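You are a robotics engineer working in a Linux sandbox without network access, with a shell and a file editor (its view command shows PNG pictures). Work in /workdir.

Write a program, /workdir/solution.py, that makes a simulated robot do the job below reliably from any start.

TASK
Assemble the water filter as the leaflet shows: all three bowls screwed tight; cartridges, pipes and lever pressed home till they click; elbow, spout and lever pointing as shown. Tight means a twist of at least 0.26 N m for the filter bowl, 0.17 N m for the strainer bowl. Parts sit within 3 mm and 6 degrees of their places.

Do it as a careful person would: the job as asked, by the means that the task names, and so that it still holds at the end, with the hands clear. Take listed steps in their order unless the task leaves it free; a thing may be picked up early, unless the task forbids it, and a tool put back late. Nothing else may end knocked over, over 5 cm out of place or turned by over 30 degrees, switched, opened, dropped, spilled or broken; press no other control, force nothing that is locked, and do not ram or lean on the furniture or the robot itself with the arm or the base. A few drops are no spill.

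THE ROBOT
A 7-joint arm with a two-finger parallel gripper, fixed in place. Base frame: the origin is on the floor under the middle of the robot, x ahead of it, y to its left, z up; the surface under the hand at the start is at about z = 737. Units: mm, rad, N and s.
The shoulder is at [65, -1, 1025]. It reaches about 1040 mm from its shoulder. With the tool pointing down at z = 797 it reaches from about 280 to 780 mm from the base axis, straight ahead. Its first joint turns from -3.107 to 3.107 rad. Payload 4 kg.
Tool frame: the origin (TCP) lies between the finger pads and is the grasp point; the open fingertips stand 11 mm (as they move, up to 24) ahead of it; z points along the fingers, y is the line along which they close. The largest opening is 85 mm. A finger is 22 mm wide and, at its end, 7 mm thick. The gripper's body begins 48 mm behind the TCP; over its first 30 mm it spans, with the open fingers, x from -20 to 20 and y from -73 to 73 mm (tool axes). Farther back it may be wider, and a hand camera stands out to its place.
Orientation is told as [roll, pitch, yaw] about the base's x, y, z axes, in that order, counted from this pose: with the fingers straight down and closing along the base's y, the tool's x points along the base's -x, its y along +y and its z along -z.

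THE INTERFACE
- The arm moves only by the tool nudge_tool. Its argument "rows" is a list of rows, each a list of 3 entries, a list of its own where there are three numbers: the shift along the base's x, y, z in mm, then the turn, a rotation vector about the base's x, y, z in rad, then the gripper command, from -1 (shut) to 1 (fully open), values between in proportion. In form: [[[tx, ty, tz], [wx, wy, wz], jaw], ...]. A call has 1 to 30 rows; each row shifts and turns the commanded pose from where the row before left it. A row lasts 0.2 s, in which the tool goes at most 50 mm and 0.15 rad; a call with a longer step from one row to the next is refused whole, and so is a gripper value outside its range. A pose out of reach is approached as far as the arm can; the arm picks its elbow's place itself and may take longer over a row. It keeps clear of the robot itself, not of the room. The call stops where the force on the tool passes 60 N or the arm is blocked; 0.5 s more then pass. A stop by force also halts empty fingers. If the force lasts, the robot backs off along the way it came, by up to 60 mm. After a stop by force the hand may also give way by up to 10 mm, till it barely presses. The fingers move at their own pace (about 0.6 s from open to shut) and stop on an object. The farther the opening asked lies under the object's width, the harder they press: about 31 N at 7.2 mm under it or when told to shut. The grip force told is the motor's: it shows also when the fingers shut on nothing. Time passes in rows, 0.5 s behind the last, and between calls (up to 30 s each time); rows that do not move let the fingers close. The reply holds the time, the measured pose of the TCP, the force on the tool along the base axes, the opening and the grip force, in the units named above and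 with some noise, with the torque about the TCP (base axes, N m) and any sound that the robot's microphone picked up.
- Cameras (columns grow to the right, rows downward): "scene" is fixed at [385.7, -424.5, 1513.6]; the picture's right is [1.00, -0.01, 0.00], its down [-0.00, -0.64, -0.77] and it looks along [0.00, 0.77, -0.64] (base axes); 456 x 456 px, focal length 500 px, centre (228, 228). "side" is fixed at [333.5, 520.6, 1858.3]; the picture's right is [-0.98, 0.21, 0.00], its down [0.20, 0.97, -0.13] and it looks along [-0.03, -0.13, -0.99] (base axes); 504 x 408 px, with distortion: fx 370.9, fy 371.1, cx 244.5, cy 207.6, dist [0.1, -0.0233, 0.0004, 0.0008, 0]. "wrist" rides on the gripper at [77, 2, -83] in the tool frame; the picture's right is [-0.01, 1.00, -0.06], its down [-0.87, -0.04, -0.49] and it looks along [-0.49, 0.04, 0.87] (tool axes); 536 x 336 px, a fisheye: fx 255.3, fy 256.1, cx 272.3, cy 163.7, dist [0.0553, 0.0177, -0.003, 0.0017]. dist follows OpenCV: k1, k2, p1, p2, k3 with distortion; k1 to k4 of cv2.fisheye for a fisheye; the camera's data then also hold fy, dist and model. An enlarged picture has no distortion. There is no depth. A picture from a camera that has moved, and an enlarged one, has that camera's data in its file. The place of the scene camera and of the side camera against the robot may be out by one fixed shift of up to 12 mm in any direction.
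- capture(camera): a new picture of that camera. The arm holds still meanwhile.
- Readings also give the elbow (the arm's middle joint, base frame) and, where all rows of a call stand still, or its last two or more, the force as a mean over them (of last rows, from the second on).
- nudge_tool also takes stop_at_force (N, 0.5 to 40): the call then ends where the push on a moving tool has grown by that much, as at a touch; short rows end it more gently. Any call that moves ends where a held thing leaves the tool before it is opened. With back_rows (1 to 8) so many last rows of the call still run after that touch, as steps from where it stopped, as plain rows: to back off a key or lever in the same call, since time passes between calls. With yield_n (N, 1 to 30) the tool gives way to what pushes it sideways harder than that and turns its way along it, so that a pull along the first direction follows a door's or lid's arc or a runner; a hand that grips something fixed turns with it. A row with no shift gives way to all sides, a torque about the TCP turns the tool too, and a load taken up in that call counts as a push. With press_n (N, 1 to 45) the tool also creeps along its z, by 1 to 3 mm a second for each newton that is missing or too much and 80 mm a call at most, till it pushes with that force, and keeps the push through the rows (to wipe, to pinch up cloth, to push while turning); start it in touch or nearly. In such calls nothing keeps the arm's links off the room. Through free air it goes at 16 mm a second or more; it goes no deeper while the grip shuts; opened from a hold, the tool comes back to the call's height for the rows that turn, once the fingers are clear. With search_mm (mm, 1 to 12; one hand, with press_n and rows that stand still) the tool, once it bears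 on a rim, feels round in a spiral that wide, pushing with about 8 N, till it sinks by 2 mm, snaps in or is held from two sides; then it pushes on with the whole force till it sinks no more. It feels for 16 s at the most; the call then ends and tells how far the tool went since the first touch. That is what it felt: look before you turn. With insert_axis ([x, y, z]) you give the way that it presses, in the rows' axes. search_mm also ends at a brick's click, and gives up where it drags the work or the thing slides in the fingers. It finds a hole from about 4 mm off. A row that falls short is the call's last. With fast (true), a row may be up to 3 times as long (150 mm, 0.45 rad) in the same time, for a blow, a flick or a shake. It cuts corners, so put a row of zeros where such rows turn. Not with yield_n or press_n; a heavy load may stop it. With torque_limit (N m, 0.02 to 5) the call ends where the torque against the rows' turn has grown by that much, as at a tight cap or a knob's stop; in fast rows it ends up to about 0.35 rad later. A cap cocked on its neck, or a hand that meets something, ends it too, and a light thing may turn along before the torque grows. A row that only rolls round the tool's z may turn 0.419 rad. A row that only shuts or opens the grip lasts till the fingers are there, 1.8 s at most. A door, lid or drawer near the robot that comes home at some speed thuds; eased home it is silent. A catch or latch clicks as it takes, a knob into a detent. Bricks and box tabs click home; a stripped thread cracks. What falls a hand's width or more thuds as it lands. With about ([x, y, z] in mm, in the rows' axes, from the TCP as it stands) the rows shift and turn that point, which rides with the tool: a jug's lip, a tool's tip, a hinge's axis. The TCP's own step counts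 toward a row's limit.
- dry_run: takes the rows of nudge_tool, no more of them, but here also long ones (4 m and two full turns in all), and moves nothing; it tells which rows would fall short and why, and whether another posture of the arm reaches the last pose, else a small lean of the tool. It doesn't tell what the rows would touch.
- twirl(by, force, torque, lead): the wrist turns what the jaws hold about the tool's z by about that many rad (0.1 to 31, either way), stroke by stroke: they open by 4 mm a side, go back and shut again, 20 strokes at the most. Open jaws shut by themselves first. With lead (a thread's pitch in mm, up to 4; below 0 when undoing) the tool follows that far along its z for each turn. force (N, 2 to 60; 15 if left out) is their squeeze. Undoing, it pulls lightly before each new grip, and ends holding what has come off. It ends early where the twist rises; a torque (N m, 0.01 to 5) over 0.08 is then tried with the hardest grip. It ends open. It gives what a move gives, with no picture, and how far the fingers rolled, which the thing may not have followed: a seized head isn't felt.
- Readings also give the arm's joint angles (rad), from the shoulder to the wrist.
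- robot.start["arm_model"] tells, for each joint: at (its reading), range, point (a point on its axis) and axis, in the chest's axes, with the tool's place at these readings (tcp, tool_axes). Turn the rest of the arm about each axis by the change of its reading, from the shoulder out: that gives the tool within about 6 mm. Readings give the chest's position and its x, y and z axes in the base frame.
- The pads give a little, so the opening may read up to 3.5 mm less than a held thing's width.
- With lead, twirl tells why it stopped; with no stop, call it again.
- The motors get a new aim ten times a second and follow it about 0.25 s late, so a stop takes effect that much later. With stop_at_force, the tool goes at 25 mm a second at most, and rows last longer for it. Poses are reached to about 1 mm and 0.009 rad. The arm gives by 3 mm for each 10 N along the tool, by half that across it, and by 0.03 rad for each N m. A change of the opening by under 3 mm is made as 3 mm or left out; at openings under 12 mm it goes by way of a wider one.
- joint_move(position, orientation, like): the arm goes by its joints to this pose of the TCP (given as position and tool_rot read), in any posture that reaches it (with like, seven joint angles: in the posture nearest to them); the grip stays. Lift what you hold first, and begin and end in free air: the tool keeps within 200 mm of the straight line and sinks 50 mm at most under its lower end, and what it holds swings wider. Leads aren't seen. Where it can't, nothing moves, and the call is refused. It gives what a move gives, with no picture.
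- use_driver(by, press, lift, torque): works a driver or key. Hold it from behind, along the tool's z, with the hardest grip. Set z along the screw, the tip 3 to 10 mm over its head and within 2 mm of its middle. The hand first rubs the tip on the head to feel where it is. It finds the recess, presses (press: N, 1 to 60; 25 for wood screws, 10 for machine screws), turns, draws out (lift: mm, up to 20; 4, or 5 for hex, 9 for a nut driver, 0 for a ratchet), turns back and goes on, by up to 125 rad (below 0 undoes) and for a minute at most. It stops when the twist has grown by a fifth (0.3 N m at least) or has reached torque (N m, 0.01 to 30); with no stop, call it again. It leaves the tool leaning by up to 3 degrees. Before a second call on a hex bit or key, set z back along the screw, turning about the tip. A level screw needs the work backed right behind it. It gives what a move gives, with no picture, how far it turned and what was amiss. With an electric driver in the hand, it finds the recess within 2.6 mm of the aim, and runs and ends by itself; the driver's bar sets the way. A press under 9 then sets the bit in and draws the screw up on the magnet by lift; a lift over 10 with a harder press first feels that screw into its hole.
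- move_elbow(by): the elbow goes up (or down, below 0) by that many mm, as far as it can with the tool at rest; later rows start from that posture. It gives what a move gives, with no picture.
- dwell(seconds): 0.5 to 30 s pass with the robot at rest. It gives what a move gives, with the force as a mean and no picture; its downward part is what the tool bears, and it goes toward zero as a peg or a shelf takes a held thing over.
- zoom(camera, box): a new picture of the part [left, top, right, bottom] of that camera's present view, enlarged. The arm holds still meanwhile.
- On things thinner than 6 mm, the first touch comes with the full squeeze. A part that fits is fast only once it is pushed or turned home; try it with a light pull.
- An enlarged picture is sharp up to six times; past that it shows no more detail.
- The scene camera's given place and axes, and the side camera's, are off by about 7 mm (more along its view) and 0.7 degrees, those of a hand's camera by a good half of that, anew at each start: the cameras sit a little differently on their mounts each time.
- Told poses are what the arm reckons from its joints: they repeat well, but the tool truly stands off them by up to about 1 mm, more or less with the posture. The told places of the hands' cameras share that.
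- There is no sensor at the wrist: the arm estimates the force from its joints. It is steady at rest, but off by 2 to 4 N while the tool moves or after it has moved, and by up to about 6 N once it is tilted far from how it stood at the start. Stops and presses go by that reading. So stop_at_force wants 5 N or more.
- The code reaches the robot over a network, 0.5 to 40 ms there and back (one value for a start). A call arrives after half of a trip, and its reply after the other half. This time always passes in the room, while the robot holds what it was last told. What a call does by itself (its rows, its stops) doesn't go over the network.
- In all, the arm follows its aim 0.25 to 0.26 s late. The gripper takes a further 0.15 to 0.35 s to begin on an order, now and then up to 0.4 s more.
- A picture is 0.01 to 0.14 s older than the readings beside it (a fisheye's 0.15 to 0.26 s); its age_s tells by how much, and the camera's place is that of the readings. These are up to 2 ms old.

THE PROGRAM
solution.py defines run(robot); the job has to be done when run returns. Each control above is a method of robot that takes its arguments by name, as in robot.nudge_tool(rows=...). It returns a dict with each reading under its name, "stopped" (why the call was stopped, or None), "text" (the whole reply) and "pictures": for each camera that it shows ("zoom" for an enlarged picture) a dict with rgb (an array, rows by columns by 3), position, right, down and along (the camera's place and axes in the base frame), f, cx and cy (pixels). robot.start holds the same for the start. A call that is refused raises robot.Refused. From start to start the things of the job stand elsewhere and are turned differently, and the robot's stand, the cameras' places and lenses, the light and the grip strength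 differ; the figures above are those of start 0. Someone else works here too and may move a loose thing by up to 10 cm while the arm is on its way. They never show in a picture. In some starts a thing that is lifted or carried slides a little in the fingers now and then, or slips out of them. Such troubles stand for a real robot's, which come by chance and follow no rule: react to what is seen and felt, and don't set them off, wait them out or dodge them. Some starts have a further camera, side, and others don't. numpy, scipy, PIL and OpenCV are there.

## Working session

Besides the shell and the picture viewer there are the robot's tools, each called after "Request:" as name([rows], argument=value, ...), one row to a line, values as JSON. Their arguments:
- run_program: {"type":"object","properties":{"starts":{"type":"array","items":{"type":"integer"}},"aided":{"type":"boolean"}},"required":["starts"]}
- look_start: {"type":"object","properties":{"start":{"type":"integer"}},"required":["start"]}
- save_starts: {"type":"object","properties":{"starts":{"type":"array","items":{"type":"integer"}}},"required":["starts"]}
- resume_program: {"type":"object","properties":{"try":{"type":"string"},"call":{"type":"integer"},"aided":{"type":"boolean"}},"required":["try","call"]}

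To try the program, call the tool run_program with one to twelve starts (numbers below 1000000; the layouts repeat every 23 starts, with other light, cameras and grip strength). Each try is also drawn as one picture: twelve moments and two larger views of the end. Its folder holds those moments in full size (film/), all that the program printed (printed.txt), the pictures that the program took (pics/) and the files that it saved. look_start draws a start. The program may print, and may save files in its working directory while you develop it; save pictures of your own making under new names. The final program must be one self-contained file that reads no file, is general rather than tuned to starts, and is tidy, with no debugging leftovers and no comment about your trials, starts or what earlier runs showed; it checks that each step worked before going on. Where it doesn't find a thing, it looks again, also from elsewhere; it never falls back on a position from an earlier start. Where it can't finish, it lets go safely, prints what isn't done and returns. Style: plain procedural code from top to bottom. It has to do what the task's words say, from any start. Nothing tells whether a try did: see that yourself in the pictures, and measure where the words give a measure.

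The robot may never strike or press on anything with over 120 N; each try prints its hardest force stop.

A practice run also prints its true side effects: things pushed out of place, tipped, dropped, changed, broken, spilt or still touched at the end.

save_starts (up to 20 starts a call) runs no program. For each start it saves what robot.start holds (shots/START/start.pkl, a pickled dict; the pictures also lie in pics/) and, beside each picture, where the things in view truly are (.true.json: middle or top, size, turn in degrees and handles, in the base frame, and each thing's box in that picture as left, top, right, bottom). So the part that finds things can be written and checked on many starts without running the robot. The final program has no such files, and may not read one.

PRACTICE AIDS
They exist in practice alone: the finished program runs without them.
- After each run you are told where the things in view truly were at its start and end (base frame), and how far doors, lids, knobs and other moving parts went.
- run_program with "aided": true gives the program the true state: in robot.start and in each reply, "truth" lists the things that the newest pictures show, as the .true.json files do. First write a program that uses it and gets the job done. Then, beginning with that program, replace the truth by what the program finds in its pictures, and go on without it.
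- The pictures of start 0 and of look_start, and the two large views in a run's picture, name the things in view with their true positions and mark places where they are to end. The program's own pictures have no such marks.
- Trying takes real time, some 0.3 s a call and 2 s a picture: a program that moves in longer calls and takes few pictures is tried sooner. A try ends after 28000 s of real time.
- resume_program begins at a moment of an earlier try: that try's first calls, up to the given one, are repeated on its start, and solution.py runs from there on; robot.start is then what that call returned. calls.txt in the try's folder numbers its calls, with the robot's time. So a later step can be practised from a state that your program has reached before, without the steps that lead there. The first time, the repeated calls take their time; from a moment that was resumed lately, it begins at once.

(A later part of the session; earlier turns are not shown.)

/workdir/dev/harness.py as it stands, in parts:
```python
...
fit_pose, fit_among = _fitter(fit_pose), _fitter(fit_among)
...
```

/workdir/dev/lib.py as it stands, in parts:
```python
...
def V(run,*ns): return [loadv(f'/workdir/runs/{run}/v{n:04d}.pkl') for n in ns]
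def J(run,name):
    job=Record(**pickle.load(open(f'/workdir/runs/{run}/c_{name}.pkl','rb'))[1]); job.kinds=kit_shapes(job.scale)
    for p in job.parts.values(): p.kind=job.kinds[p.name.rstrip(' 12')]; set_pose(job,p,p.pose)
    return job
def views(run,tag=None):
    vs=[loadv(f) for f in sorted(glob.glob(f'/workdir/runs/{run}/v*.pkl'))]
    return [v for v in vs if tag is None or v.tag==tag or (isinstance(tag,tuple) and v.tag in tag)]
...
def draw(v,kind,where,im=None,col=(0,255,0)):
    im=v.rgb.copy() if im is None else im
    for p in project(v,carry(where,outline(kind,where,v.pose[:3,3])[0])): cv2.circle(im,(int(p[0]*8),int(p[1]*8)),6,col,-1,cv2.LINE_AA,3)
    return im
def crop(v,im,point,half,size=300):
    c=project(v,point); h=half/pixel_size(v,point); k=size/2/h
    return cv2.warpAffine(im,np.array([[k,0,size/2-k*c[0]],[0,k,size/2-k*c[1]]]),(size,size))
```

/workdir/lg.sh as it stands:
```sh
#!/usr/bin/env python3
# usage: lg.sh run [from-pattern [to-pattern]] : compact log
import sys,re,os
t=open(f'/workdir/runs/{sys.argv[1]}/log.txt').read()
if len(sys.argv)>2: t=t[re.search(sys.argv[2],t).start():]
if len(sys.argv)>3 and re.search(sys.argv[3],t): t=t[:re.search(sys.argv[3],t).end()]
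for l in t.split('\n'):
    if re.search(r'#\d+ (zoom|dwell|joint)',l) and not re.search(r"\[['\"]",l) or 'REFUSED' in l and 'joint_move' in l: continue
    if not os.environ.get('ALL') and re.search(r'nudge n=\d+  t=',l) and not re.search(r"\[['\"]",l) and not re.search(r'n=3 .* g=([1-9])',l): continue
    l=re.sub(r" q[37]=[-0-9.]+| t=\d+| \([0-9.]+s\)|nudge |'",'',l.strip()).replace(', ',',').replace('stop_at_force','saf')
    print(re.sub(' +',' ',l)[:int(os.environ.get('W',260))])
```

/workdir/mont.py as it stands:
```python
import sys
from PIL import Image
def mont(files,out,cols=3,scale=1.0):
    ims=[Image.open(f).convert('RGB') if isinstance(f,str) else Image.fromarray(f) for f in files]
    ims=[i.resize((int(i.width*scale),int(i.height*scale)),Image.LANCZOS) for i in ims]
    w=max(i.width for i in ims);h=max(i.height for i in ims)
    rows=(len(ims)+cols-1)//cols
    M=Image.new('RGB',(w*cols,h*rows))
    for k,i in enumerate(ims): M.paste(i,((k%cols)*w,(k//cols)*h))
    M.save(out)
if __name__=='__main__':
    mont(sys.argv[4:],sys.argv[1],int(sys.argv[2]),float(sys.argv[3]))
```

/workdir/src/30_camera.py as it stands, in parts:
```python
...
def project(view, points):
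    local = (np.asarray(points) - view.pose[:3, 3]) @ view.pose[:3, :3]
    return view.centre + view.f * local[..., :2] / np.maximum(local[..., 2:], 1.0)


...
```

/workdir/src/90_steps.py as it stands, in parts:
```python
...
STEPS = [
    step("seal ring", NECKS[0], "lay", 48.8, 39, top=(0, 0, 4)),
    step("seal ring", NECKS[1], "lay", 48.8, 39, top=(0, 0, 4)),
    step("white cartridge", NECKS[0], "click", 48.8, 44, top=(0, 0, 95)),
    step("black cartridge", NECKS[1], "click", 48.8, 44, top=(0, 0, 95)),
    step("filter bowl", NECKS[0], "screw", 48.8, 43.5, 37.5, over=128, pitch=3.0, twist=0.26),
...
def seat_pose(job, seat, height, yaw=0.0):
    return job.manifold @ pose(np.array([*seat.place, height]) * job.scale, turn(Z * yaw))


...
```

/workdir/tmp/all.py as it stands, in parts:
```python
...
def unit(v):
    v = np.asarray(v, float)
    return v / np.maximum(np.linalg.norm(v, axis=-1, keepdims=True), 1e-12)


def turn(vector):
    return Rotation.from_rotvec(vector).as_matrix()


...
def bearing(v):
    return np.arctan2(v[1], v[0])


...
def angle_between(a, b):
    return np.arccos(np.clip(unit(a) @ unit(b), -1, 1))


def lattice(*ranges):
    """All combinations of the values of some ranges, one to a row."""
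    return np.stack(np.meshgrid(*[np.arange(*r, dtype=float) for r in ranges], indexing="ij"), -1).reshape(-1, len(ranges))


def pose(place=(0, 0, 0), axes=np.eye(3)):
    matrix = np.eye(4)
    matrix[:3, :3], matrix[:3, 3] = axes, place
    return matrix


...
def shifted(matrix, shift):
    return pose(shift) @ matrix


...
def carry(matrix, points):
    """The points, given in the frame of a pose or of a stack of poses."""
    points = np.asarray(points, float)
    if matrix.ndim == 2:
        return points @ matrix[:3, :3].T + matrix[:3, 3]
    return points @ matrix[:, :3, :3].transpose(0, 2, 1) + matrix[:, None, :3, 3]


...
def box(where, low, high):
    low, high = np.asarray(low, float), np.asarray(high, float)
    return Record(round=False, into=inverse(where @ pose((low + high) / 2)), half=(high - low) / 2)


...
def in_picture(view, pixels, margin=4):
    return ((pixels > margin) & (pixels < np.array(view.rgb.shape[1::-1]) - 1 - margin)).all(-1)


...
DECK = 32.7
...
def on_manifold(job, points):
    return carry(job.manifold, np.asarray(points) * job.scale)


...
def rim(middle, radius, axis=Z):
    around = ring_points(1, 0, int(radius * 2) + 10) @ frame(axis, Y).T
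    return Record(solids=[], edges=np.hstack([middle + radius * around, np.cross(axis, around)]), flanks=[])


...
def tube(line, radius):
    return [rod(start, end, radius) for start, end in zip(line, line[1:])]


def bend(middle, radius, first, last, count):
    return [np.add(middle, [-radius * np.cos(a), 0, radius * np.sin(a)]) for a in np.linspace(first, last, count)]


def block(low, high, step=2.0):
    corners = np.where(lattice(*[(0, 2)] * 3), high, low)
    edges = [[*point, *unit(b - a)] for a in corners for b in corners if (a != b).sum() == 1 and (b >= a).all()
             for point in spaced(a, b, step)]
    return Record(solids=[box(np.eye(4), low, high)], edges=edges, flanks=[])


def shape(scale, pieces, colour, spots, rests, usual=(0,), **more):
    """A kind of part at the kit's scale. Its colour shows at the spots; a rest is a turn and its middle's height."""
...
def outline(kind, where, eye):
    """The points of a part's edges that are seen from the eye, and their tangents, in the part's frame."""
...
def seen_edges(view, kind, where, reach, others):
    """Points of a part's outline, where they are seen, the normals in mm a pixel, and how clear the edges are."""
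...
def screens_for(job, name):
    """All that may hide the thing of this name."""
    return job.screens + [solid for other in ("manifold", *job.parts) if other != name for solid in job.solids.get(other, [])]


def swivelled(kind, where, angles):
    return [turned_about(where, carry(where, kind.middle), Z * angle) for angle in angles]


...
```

```bash
cd /workdir && ALL=1 W=170 ./lg.sh 017_start0 '@635' '@657' | grep -v track_man; ALL=1 W=170 ./lg.sh 017_start1 '@678' '@701' | grep -v track_man; ls runs/017_start0/f064*.jpg runs/017_start1/f068*.jpg
```

```text
@635
#636 n=3 p=[478.9,269.9,922.2] F=[0.17,-1.39,0.53] M=[0.28,-0.22,-0.06] w=40.0 g=0.0 
fit reach_for v[639] q=0.69 d=[-0. 0.2 0. ] rot=[-0.0,-0.0,0.0]
#640 n=6 {saf: 9} p=[427.3,296.7,834.3] F=[-0.2,-1.3,-0.2] M=[0.33,-0.15,0.18] w=40.0 g=0.1 
#641 n=3 p=[427.2,296.7,834.3] F=[-0.26,-1.22,-0.19] M=[0.34,-0.15,0.19] w=18.1 g=30.7 
#642 n=6 {torque_limit: 0.6} p=[427.1,295.7,836.7] F=[1.5,1.2,1.5] M=[0.22,0.05,0.03] w=18.1 g=30.3 
fit see_in_hand v[644,645] q=0.76 d=[ 0.2 -0.4 0.1] rot=[-0.0,-0.01,0.0]
#646 n=24 {saf: 40} p=[427.4,296.6,833.1] F=[-5.6,-4.6,37.9] M=[-0.08,0.35,-0.14] w=18.1 g=30.6 [heard: snap]
#647 n=1 p=[427.4,296.7,833.1] F=[-5.6,-4.7,38.0] M=[-0.07,0.34,-0.13] w=18.1 g=30.7 
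> press True @647
#648 n=3 p=[427.3,296.5,833.1] F=[1.59,-0.62,-0.11] M=[0.1,0.07,-0.07] w=41.4 g=0.1 
#649 n=5 p=[426.7,295.4,873.1] F=[-0.4,-0.9,1.1] M=[0.32,-0.29,-0.02] w=41.4 g=0.0 
> point_and_press inlet elbow True @649
fit examine v[652,655,656] q=0.72 d=[ 2.1 -0.2 -0.1] rot=[0.01,0.02,0.06]
> examine inlet elbow True off [-1. -0.5] foot 34.0 tilt 1.2 yaw -176.4 @657
@678
#679 n=3 p=[413.8,256.7,952.7] F=[-0.87,-0.77,1.32] M=[0.37,-0.01,-0.01] w=45.5 g=0.0 
fit reach_for v[683] q=0.75 d=[ 0.5 -0.6 -0. ] rot=[-0.0,0.0,0.01]
#684 n=5 {saf: 9} p=[450.6,213.8,801.8] F=[-1.4,1.1,-1.6] M=[0.08,-0.1,0.19] w=45.5 g=0.0 
#685 n=3 p=[450.6,213.6,802.1] F=[-1.47,1.17,-1.2] M=[0.05,-0.12,0.1] w=24.4 g=50.6 
#686 n=10 {torque_limit: 0.6} p=[441.9,210.7,804.6] F=[-1.1,0.3,0.0] M=[0.21,-0.17,-0.14] w=24.4 g=50.8 
fit see_in_hand v[688,689] q=0.62 d=[ 0.4 0.1 -0.3] rot=[0.01,-0.0,0.02]
#690 n=24 {saf: 40} p=[441.5,210.5,800.7] F=[-3.7,-0.6,-0.9] M=[-0.05,-0.44,-0.23] w=24.4 g=50.7 [heard: snap,"stopped in row 22: the force on the tool changed by as much
#691 n=1 p=[441.5,210.6,800.7] F=[-3.8,0.1,-1.6] M=[0.09,-0.5,-0.17] w=24.4 g=51.0 
> press True @691
#692 n=3 p=[441.6,210.6,800.7] F=[-2.18,0.82,-0.87] M=[-0.08,-0.24,-0.06] w=47.5 g=0.0 
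#693 n=5 p=[441.2,210.8,860.5] F=[-0.8,0.2,-1.3] M=[0.19,-0.2,-0.29] w=47.5 g=0.1 
> point_and_press tap lever True @693
fit examine v[696,699,700] q=0.79 d=[ 0.5 -0.1 0.3] rot=[-0.01,-0.01,0.07]
> examine tap lever True off [-0.2 0.2] foot 39.4 tilt 0.6 yaw -85.0 @701
runs/017_start0/f0644.jpg
runs/017_start0/f0645.jpg
runs/017_start1/f0683.jpg
runs/017_start1/f0688.jpg
runs/017_start1/f0689.jpg
```

```bash
cd /workdir && cat > tmp/a.py <<'E'
exec(open('dev/lib.py').read())
for run,nm,ns in (('017_start0','elbow',[634,639,644,645,652]),('017_start1','lever',[677,683,688,689,696]),('017_start1','elbow',[609,619,620,631]),('017_start3','elbow',[637,647,648,659])):
    for n in ns:
        v=V(run,n)[0]
        print(run,n,[(t['name'][-6:],t['centre'],t['yaw'],t.get('tilt')) for t in v.truth if nm in t['name'] or 'manif' in t['name']], 'toolyaw %.1f'%np.degrees(bearing(v.tool[:3,1])))
E
OMP_NUM_THREADS=1 python tmp/a.py; python mont.py tmp/m.png 4 0.75 runs/017_start0/f064[45].jpg runs/017_start1/f068[89].jpg
```

```text
017_start0 634 [('nifold', [310.0, 361.0, 764.0], 135.0, 0), (' elbow', [441.0, 294.0, 800.0], 169.0, 0)] toolyaw 60.0
017_start0 639 [('nifold', [310.0, 361.0, 764.0], 135.0, 0), (' elbow', [441.0, 294.0, 800.0], 169.0, 0)] toolyaw -100.9
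017_start0 644 [('nifold', [310.0, 361.0, 764.0], 135.0, 0), (' elbow', [438.0, 287.0, 802.0], 139.0, 1)] toolyaw -131.3
017_start0 645 [('nifold', [310.0, 361.0, 764.0], 135.0, 0), (' elbow', [438.0, 287.0, 802.0], 139.0, 1)] toolyaw -131.3
017_start0 652 [('nifold', [310.0, 361.0, 764.0], 135.0, 0), (' elbow', [438.0, 287.0, 799.0], 139.0, 0)] toolyaw 179.9
017_start1 677 [('nifold', [366.0, 329.0, 759.0], -40.0, 0), (' lever', [448.0, 206.0, 784.0], 19.0, 0)] toolyaw -150.2
017_start1 683 [('nifold', [366.0, 329.0, 759.0], -40.0, 0), (' lever', [448.0, 206.0, 784.0], 19.0, 0)] toolyaw -132.4
017_start1 688 [('nifold', [366.0, 329.0, 759.0], -40.0, 0), (' lever', [435.0, 208.0, 787.0], -35.0, 1)] toolyaw 168.5
017_start1 689 [('nifold', [366.0, 329.0, 759.0], -40.0, 0), (' lever', [435.0, 208.0, 787.0], -35.0, 1)] toolyaw 168.5
017_start1 696 [('nifold', [366.0, 329.0, 759.0], -40.0, 0), (' lever', [435.0, 208.0, 783.0], -35.0, 0)] toolyaw 119.8
017_start1 609 [('nifold', [366.0, 328.0, 759.0], -40.0, 0), (' elbow', [233.0, 373.0, 796.0], 57.0, 0)] toolyaw 90.0
017_start1 619 [('nifold', [366.0, 329.0, 759.0], -40.0, 0), (' elbow', [231.0, 396.0, 798.0], -43.0, 1)] toolyaw -132.2
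017_start1 620 [('nifold', [366.0, 329.0, 759.0], -40.0, 0), (' elbow', [231.0, 396.0, 798.0], -43.0, 1)] toolyaw -132.2
017_start1 631 [('nifold', [366.0, 329.0, 759.0], -40.0, 0), (' elbow', [231.0, 396.0, 795.0], -43.0, 0)] toolyaw -120.2
017_start3 637 [('nifold', [492.0, 338.0, 774.0], -47.0, 0), (' elbow', [381.0, 393.0, 810.0], 97.0, 0)] toolyaw 60.3
017_start3 647 [('nifold', [492.0, 338.0, 774.0], -47.0, 0), (' elbow', [371.0, 417.0, 812.0], -48.0, 1)] toolyaw -137.7
017_start3 648 [('nifold', [492.0, 338.0, 774.0], -47.0, 0), (' elbow', [371.0, 417.0, 812.0], -48.0, 1)] toolyaw -137.7
017_start3 659 [('nifold', [492.0, 338.0, 774.0], -47.0, 0), (' elbow', [371.0, 417.0, 809.0], -48.0, 0)] toolyaw -150.0
```

View /workdir/tmp/m.png

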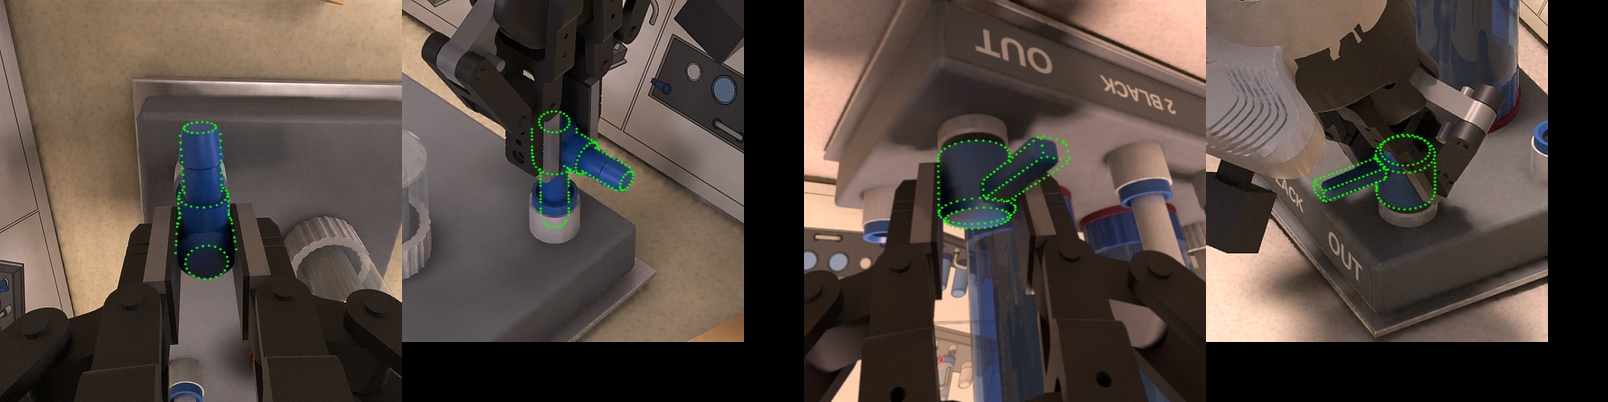

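```bash
cd /workdir
cat > tmp/a.py <<'E'
exec(open('dev/lib.py').read())
ims=[]
for run in ('017_start0','017_start5'):
    job=J(run,'0'); vs=views(run)[:24]
    print([(v.n,v.tag.split('/')[-2]) for v in vs])
    print(job.scale,[t['size'] for t in vs[3].truth if 'manif' in t['name']])
    for v in vs[2:8]:
        for c in ((150,-60,2),(-150,-60,2),(150,60,2)):
            p=on_manifold(job,c)
            if in_picture(v,project(v,p),30) and len(ims)<8*(1+(run[-1]=='5'))/2:
                k=shape(job.scale,[block((-160,-66,0),(160,66,3),5)],'grey',[Z],[],round=False)
                ims.append(crop(v,draw(v,k,job.manifold),p,40,400))
Image.fromarray(np.vstack([np.hstack(ims[i:i+4]) for i in range(0,len(ims)//4*4,4)])).save('tmp/m.png')
E
OMP_NUM_THREADS=1 python tmp/a.py
```

```text
[(5, 'call'), (8, 'call'), (11, 'call'), (14, 'call'), (17, 'call'), (20, 'call'), (23, 'call'), (27, 'call'), (30, 'call'), (33, 'call'), (36, 'call'), (39, 'call'), (42, 'call'), (43, 'take_stock'), (44, 'take_stock'), (45, 'take_stock'), (48, 'call'), (51, 'call'), (54, 'call'), (57, 'call'), (60, 'call'), (63, 'call'), (67, 'call'), (74, 'call')]
1.0072159119281723 [[323.0, 133.0, 53.0]]
[(5, 'call'), (8, 'call'), (11, 'call'), (14, 'call'), (17, 'call'), (20, 'call'), (23, 'call'), (27, 'call'), (30, 'call'), (33, 'call'), (36, 'call'), (39, 'call'), (42, 'call'), (43, 'take_stock'), (44, 'take_stock'), (45, 'take_stock'), (48, 'call'), (51, 'call'), (54, 'call'), (57, 'call'), (60, 'call'), (63, 'call'), (67, 'call'), (74, 'call')]
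1.0156835147655099 [[325.0, 134.0, 54.0]]
```

View /workdir/tmp/m.png

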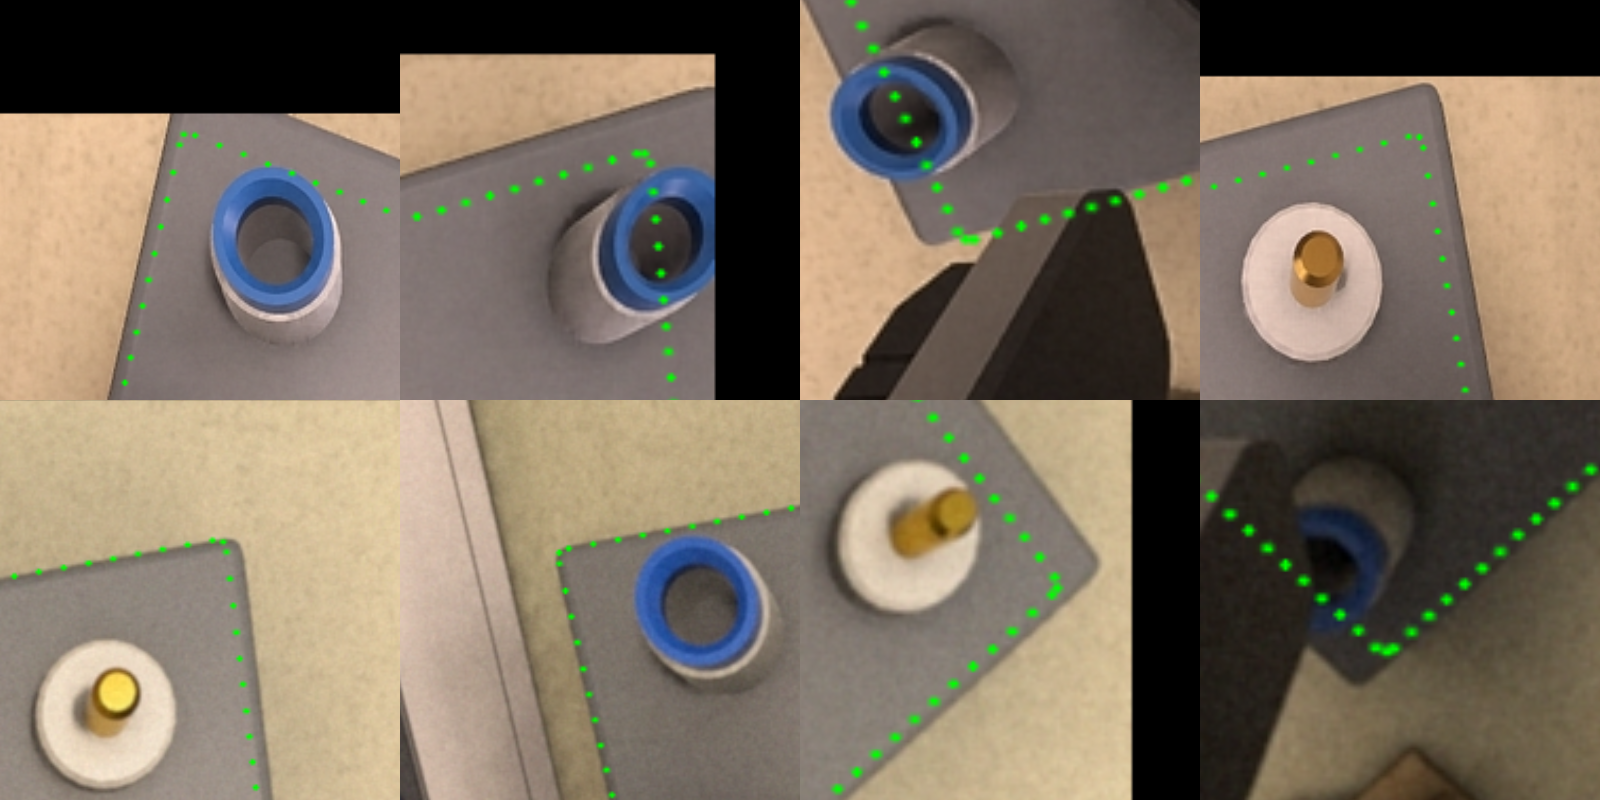

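```bash
cd /workdir && cat > tmp/a.py <<'E'
exec(open('dev/lib.py').read())
data=[]
for s in (0,1,2,3,5,7):
    run='017_start%d'%s; job=J(run,'0')
    vs=[v for v in V(run,*[int(f[-8:-4]) for f in sorted(glob.glob(f'runs/{run}/v*.pkl'))][7:60]) if v.camera=='wrist']
    data+=[(job,v) for v in vs if in_picture(v,project(v,on_manifold(job,Z*30)))]
print(len(data))
def score(pieces,solids):
    tot=0;n=0
    for job,v in data:
        k=shape(job.scale,pieces+[Record(solids=solids,edges=[],flanks=[])]+[rim(Z*10,2)],'grey',[Z],[],round=False)
        pts,tan=outline(k,job.manifold,v.pose[:3,3])
        if len(pts)<3: continue
        p,px,nrm,cl=seen_edges(v,k,job.manifold,1.2,job.screens)
        if not len(p): continue
        m=((project(v,carry(job.manifold,p))-px)*nrm).sum(1)
        tot+=(cl*np.exp(-.5*(m/.4)**2)).sum(); n+=len(p)
    return tot/n,n
def body(x):
    a,b,r=x; c=[(sx*(a-r),sy*(b-r),DECK-r) for sx,sy in ((1,1),(-1,1),(-1,-1),(1,-1),(1,1))]
    return tube(c,r),[box(np.eye(4),(-a,-b,0),(a,b,DECK-r)),box(np.eye(4),(-a+r,-b+r,0),(a-r,b-r,DECK))]
from scipy.optimize import minimize
for a in (154,155,156,157,158,159): print(a,[round(score(*body((a,a-94,r)))[0],2) for r in (2,4)])
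best=max(((score(*body((a,a-94,3)))[0],a) for a in (155,156,157,158)))[1]
r=minimize(lambda x:-score(*body(x))[0],[best,best-94,3],method='Nelder-Mead',options=dict(xatol=.05,fatol=1e-3,maxfev=50,initial_simplex=np.array([best,best-94,3])+np.vstack([np.zeros(3),np.eye(3)*.7]))); print(r.x,r.fun)
sol=body(r.x)[1]
for a in (159,159.5,160,160.5):
    row=[]
    for t in (0,1,2,2.5,3,4):
        e=block((-a,-a+94,t),(a,a-94,t+.01),5); e.solids=[]; row.append(round(score([e],sol)[0],2))
    print(a,row)
E
time OMP_NUM_THREADS=1 python tmp/a.py
```

```text
99
154 [np.float64(0.24), np.float64(0.25)]
155 [np.float64(0.42), np.float64(0.39)]
156 [np.float64(0.17), np.float64(0.28)]
157 [np.float64(0.13), np.float64(0.13)]
158 [np.float64(0.13), np.float64(0.16)]
159 [np.float64(0.17), np.float64(0.14)]
[153.23  61.04   2.98] -0.5389794770496018
159 [np.float64(0.4), np.float64(0.41), np.float64(0.42), np.float64(0.42), np.float64(0.42), np.float64(0.39)]
159.5 [np.float64(0.51), np.float64(0.51), np.float64(0.45), np.float64(0.45), np.float64(0.45), np.float64(0.47)]
160 [np.float64(0.32), np.float64(0.37), np.float64(0.43), np.float64(0.45), np.float64(0.48), np.float64(0.53)]
160.5 [np.float64(0.32), np.float64(0.34), np.float64(0.36), np.float64(0.36), np.float64(0.35), np.float64(0.34)]
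real	0m35.117s
user	0m34.429s
sys	0m0.524s
```

```bash
cd /workdir && cat > tmp/b.py <<'E'
exec(open('dev/lib.py').read())
from scipy.optimize import minimize
sets=[]
for s,ns,seated in ((0,(706,709,714),0),(1,(708,711,716),0),(5,(647,650,655),0),(7,(670,673,678),0),(2,(922,925),0),(3,(742,745),0),(1,(736,739,740),1)):
    run='017_start%d'%s; job=J(run,'11'); vs=V(run,*ns)
    w=seat_pose(job,STEPS[11],DECK) if seated else job.parts['curved spout'].pose
    k=job.kinds['curved spout']; others=screens_for(job,'curved spout')
    w,q=fit_among(vs,k,swivelled(k,w,[0,-.1,.1]),lattice((-9,10,3),(-9,10,3),(0,1)),(10,10,1,.03,.03,.3),others)
    sets.append([job,vs,w,others])
    t=[t for t in vs[0].truth if 'spout' in t['name']][0]
    print(s,q,job.scale,np.array(t['size'])/job.scale,carry(w,np.array([33,0,79])*job.scale)-t['centre'],np.degrees(bearing(w[:3,0]))-t['yaw'],np.degrees(angle_between(w[:3,2],Z)),t['tilt'],(np.array(t['foot_top_z'])-job.level)/job.scale)
def kind(x,s):
    top,R,end,r=x
    return shape(s,tube([(0,0,0),*bend((R,0,top-R),R,0,np.pi,19),(2*R,0,end)],r)+[rim((2*R,0,end),r)]*3,'grey',bend((33,0,119),33,0,np.pi,9),[],round=False)
def sc(x):
    return np.array([fit_pose(vs,kind(x,job.scale),w,(10,10,1,.03,.03,.3),o)[1] for job,vs,w,o in sets])
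x0=np.array([152,33,108,6.])
print(sc(x0))
for i,ds in ((1,(-1,-.5,.5,1)),(2,(-4,-3,-2,-1,1,2)),(3,(-.4,-.2,.2))):
    for d in ds: x=x0.copy(); x[i]+=d; q=sc(x); print(x,q,'%.3f'%q.mean())
ims=[crop(v,draw(v,kind(x0,job.scale),w),carry(w,np.array([33,0,120])*job.scale),55,500) for job,vs,w,o in (sets[0],sets[5],sets[6]) for v in vs[:2]]
Image.fromarray(np.vstack([np.hstack(ims[:3]),np.hstack(ims[3:])])).save('tmp/m.png')
E
time OMP_NUM_THREADS=1 python tmp/b.py
```

```text
0 0.7250011864581452 1.0072159119281723 [ 78.43  11.91 157.86] [ 0.72 -0.29 -1.88] 0.553127702653228 0.916315587656447 2 [  1.79 161.64]
1 0.6569659292517086 1.0308603821222713 [ 78.58  11.64 158.12] [ 1.05 -0.82 -0.37] -0.4957600327983016 1.311093966537796 2 [  1.57 161.63]
5 0.7008790780977061 1.0156835147655099 [ 78.76  11.81 157.53] [ 0.28 -0.09 -1.43] 0.572712692236415 1.2421778144090796 2 [  1.94 161.44]
7 0.7049593276611981 1.052283103314661 [ 77.93  11.4  157.75] [ 0.59 -1.01 -1.48] -0.11955604599449998 1.0471869435151524 2 [  2.51 162.16]
2 0.5969534001151433 1.0299523868120954 [ 78.64  11.65 158.26] [ 1.04 -0.31 -2.06] 0.37778363640860846 1.0366777856850742 2 [  2.65 162.85]
3 0.6042406031914439 0.9858474480647429 [ 78.11  12.17 158.24] [ 1.93  1.04 -1.67] 2.289783376790268 1.0344572690694143 2 [  2.12 162.39]
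1 0.7460130357317362 1.0308603821222713 [ 78.58  11.64 158.12] [1.87 0.33 0.28] 1.4966356508041372 0.24110669816288677 0 [ 32.61 189.76]
[0.71 0.64 0.68 0.68 0.6  0.6  0.71]
[152.  32. 108.   6.] [0.73 0.66 0.72 0.7  0.62 0.64 0.71] 0.683
[152.   32.5 108.    6. ] [0.73 0.67 0.71 0.7  0.6  0.63 0.73] 0.682
[152.   33.5 108.    6. ] [0.69 0.62 0.65 0.63 0.57 0.57 0.68] 0.630
[152.  34. 108.   6.] [0.64 0.63 0.65 0.65 0.54 0.54 0.65] 0.614
[152.  33. 104.   6.] [0.65 0.57 0.62 0.63 0.52 0.57 0.69] 0.609
[152.  33. 105.   6.] [0.65 0.58 0.63 0.63 0.54 0.57 0.71] 0.617
[152.  33. 106.   6.] [0.67 0.59 0.67 0.64 0.57 0.59 0.72] 0.636
[152.  33. 107.   6.] [0.7  0.62 0.68 0.66 0.59 0.6  0.73] 0.655
[152.  33. 109.   6.] [0.71 0.64 0.66 0.67 0.58 0.58 0.71] 0.651
[152.  33. 110.   6.] [0.69 0.63 0.66 0.66 0.57 0.59 0.71] 0.642
[152.   33.  108.    5.6] [0.72 0.66 0.7  0.68 0.61 0.64 0.73] 0.678
[152.   33.  108.    5.8] [0.73 0.68 0.7  0.69 0.62 0.63 0.73] 0.683
[152.   33.  108.    6.2] [0.66 0.58 0.61 0.63 0.55 0.56 0.68] 0.610
real	0m13.622s
user	0m13.327s
sys	0m0.288s
```

View /workdir/tmp/m.png

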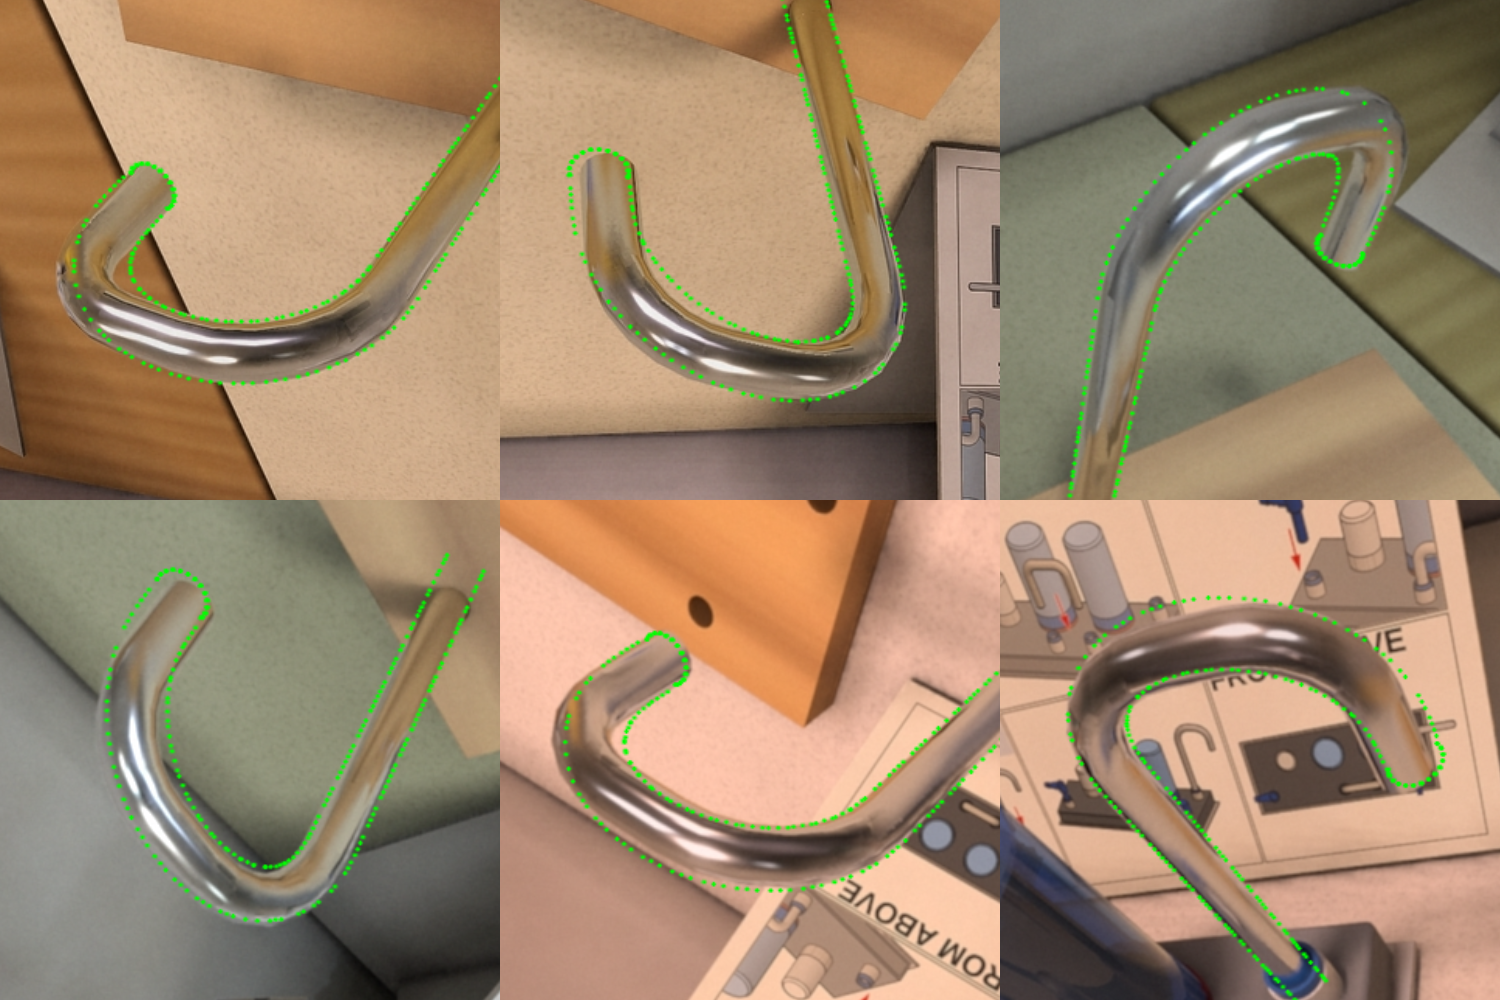

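```bash
cd /workdir && cat > tmp/c.py <<'E'
exec(open('tmp/b.py').read().split('def kind')[0].replace('print(s,q','(s,q'))
from scipy.interpolate import CubicSpline
A=np.radians(np.arange(-15,196,15))
def line(x):
    # radial offsets from semicircle
    pts=[(0,0,0),(0,0,95)]
    for a,d in zip(A,x[:len(A)]): 
        r=33/(np.cos(a) if a<0 else -np.cos(a) if a>np.pi else 1)+d
        pts.append((33-r*np.cos(a),0,119+r*np.sin(a)))
    return np.array(pts)
def kind(x,s):
    L=line(x); d=unit(L[-1]-L[-2]); e=L[-1]+d*(2+x[-1])
    return shape(s,tube([*L[:-1],e],5.9)+[rim(e,5.9,d)]*2,'grey',bend((33,0,119),33,0,np.pi,9),[],round=False)
x=np.zeros(len(A)+1)
for it,reach in enumerate((3,3,2.5,2,1.5,1.2,1,1)):
    # joint linear solve: shape + poses
    rows=[];res=[];wts=[];qs=[]
    for i,S in enumerate(sets):
        job,vs,w,o=S; k=kind(x,job.scale); s=job.scale
        t=[t for t in vs[0].truth if 'spout' in t['name']][0]
        w=shifted(w,Z*(t['foot_top_z'][0]+.1-w[2,3]))
        w,q=fit_pose(vs,k,w,(10,10,.3,.03,.03,.3),o,about=pose(w[:3,3]),reaches=(reach,)*2); S[2]=w; qs.append(q)
        for v in vs:
            p,px,n,cl=seen_edges(v,k,w,reach,o)
            f=lambda P,W=w:((project(v,carry(W,P))-px)*n).sum(1)
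            m=f(p); rel=(p/s-[33,0,119])*[1,0,1]; ang=np.arctan2(rel[:,2],-rel[:,0]); ang=np.where(ang<-np.pi/2,ang+2*np.pi,ang)
            dr=f(p+unit(rel)*s)-m
            Jx=np.column_stack([dr*np.interp(ang,[A[0]-.4,*A],np.eye(len(A)+1)[j+1]) for j in range(len(A))])
            isend=(np.abs(p[:,None]-k.edges[:,:3]).sum(-1).min(1)<1e-6)
            Jx=np.column_stack([Jx,(f(p-Z*s)-m)*isend])
            Jp=np.zeros((len(p),5*len(sets)))
            for j,(sh,ro) in enumerate(((X,0*X),(Y,0*X),(0*X,X*.01),(0*X,Y*.01),(0*X,Z*.02))): Jp[:,5*i+j]=f(p,w@pose(sh,turn(ro)))-m
            rows.append(np.hstack([Jx,Jp]));res.append(m);wts.append(cl/(1+(m/(.5*reach))**2))
    Jm,m,wt=np.vstack(rows),np.concatenate(res),np.concatenate(wts)
    x-=np.linalg.solve(Jm.T*wt@Jm+np.eye(Jm.shape[1])*.5,Jm.T@(wt*m))[:len(x)]
    print(np.array(qs),x.round(1))
print(line(x)[:,[0,2]].round(1).tolist())
for job,vs,w,o in sets:
    t=[t for t in vs[0].truth if 'spout' in t['name']][0]
    print(carry(w,np.array([33,0,79])*job.scale)-t['centre'],np.degrees(bearing(w[:3,0]))-t['yaw'],np.degrees(angle_between(w[:3,2],Z)),t['tilt'])
ims=[crop(v,draw(v,kind(x,job.scale),w),carry(w,np.array([33,0,120])*job.scale),55,400) for job,vs,w,o in (sets[0],sets[5],sets[6]) for v in vs[:2]]
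Image.fromarray(np.vstack([np.hstack(ims[:3]),np.hstack(ims[3:])])).save('tmp/m.png')
pickle.dump([S[2] for S in sets],open('tmp/sp.pkl','wb'))
E
time OMP_NUM_THREADS=1 python tmp/c.py
```

```text
[0.62 0.58 0.6  0.61 0.49 0.48 0.63] [-0.3 -0.1  0.1  0.6  0.5  0.3  0.  -0.2  0.2  0.5  0.7  1.6 -0.4 -1.3 -1.4 -0.4]
[0.7  0.67 0.71 0.7  0.57 0.53 0.64] [-0.4 -0.1  0.1  0.7  0.6  0.3 -0.  -0.5  0.3  1.1  1.8  2.2 -0.6 -1.7 -1.8 -0.5]
[0.75 0.7  0.76 0.74 0.62 0.59 0.68] [-0.3 -0.1  0.2  0.8  0.8  0.4 -0.1 -0.6  0.5  1.7  2.7  2.3 -0.8 -2.  -1.9 -0.6]
[0.8  0.72 0.81 0.78 0.66 0.64 0.71] [-0.3 -0.   0.3  0.8  0.8  0.4 -0.1 -0.7  0.5  2.3  3.1  2.2 -0.8 -2.1 -1.9 -0.7]
[0.83 0.74 0.83 0.82 0.7  0.68 0.72] [-0.2 -0.   0.3  0.8  0.8  0.5 -0.  -0.6  0.6  2.7  3.3  2.2 -0.8 -2.2 -1.9 -0.7]
[0.85 0.75 0.84 0.84 0.72 0.7  0.72] [-0.2 -0.   0.3  0.8  0.8  0.5  0.1 -0.6  0.7  2.9  3.5  2.2 -0.7 -2.1 -1.9 -0.7]
[0.86 0.76 0.84 0.85 0.72 0.7  0.72] [-0.3 -0.1  0.3  0.7  0.8  0.5  0.1 -0.5  0.8  3.1  3.6  2.3 -0.7 -2.1 -1.8 -0.8]
[0.86 0.76 0.84 0.85 0.72 0.7  0.72] [-0.3 -0.1  0.3  0.7  0.8  0.6  0.2 -0.5  0.8  3.1  3.7  2.4 -0.7 -2.  -1.8 -0.8]
[[0.0, 0.0], [0.0, 95.0], [0.3, 110.2], [0.1, 119.0], [0.8, 127.6], [3.8, 135.9], [9.1, 142.9], [16.2, 148.1], [24.4, 151.0], [33.0, 151.5], [41.7, 151.6], [51.1, 150.3], [59.0, 145.0], [63.6, 136.7], [64.2, 127.4], [64.0, 119.0], [64.3, 110.6]]
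[ 0.23 -0.77 -1.71] -0.4503081774329516 1.126485145467967 2
[ 1.25 -0.67 -1.22] -0.08058961811361343 1.376938982295036 2
[ 0.44 -0.27 -1.35] 0.9040702591759668 1.3866298179946726 2
[ 0.64 -1.04 -1.55] -0.08081200112989251 1.2869210769717498 2
[ 0.93 -0.31 -1.45] 0.4290024838621349 1.419468580357352 2
[ 1.39  0.29 -1.65] 0.3957923753490178 1.646174849594878 2
[ 0.63 -0.88  0.05] -0.9989056646536625 1.9251890701351693 0
real	0m8.605s
user	0m8.297s
sys	0m0.304s
```

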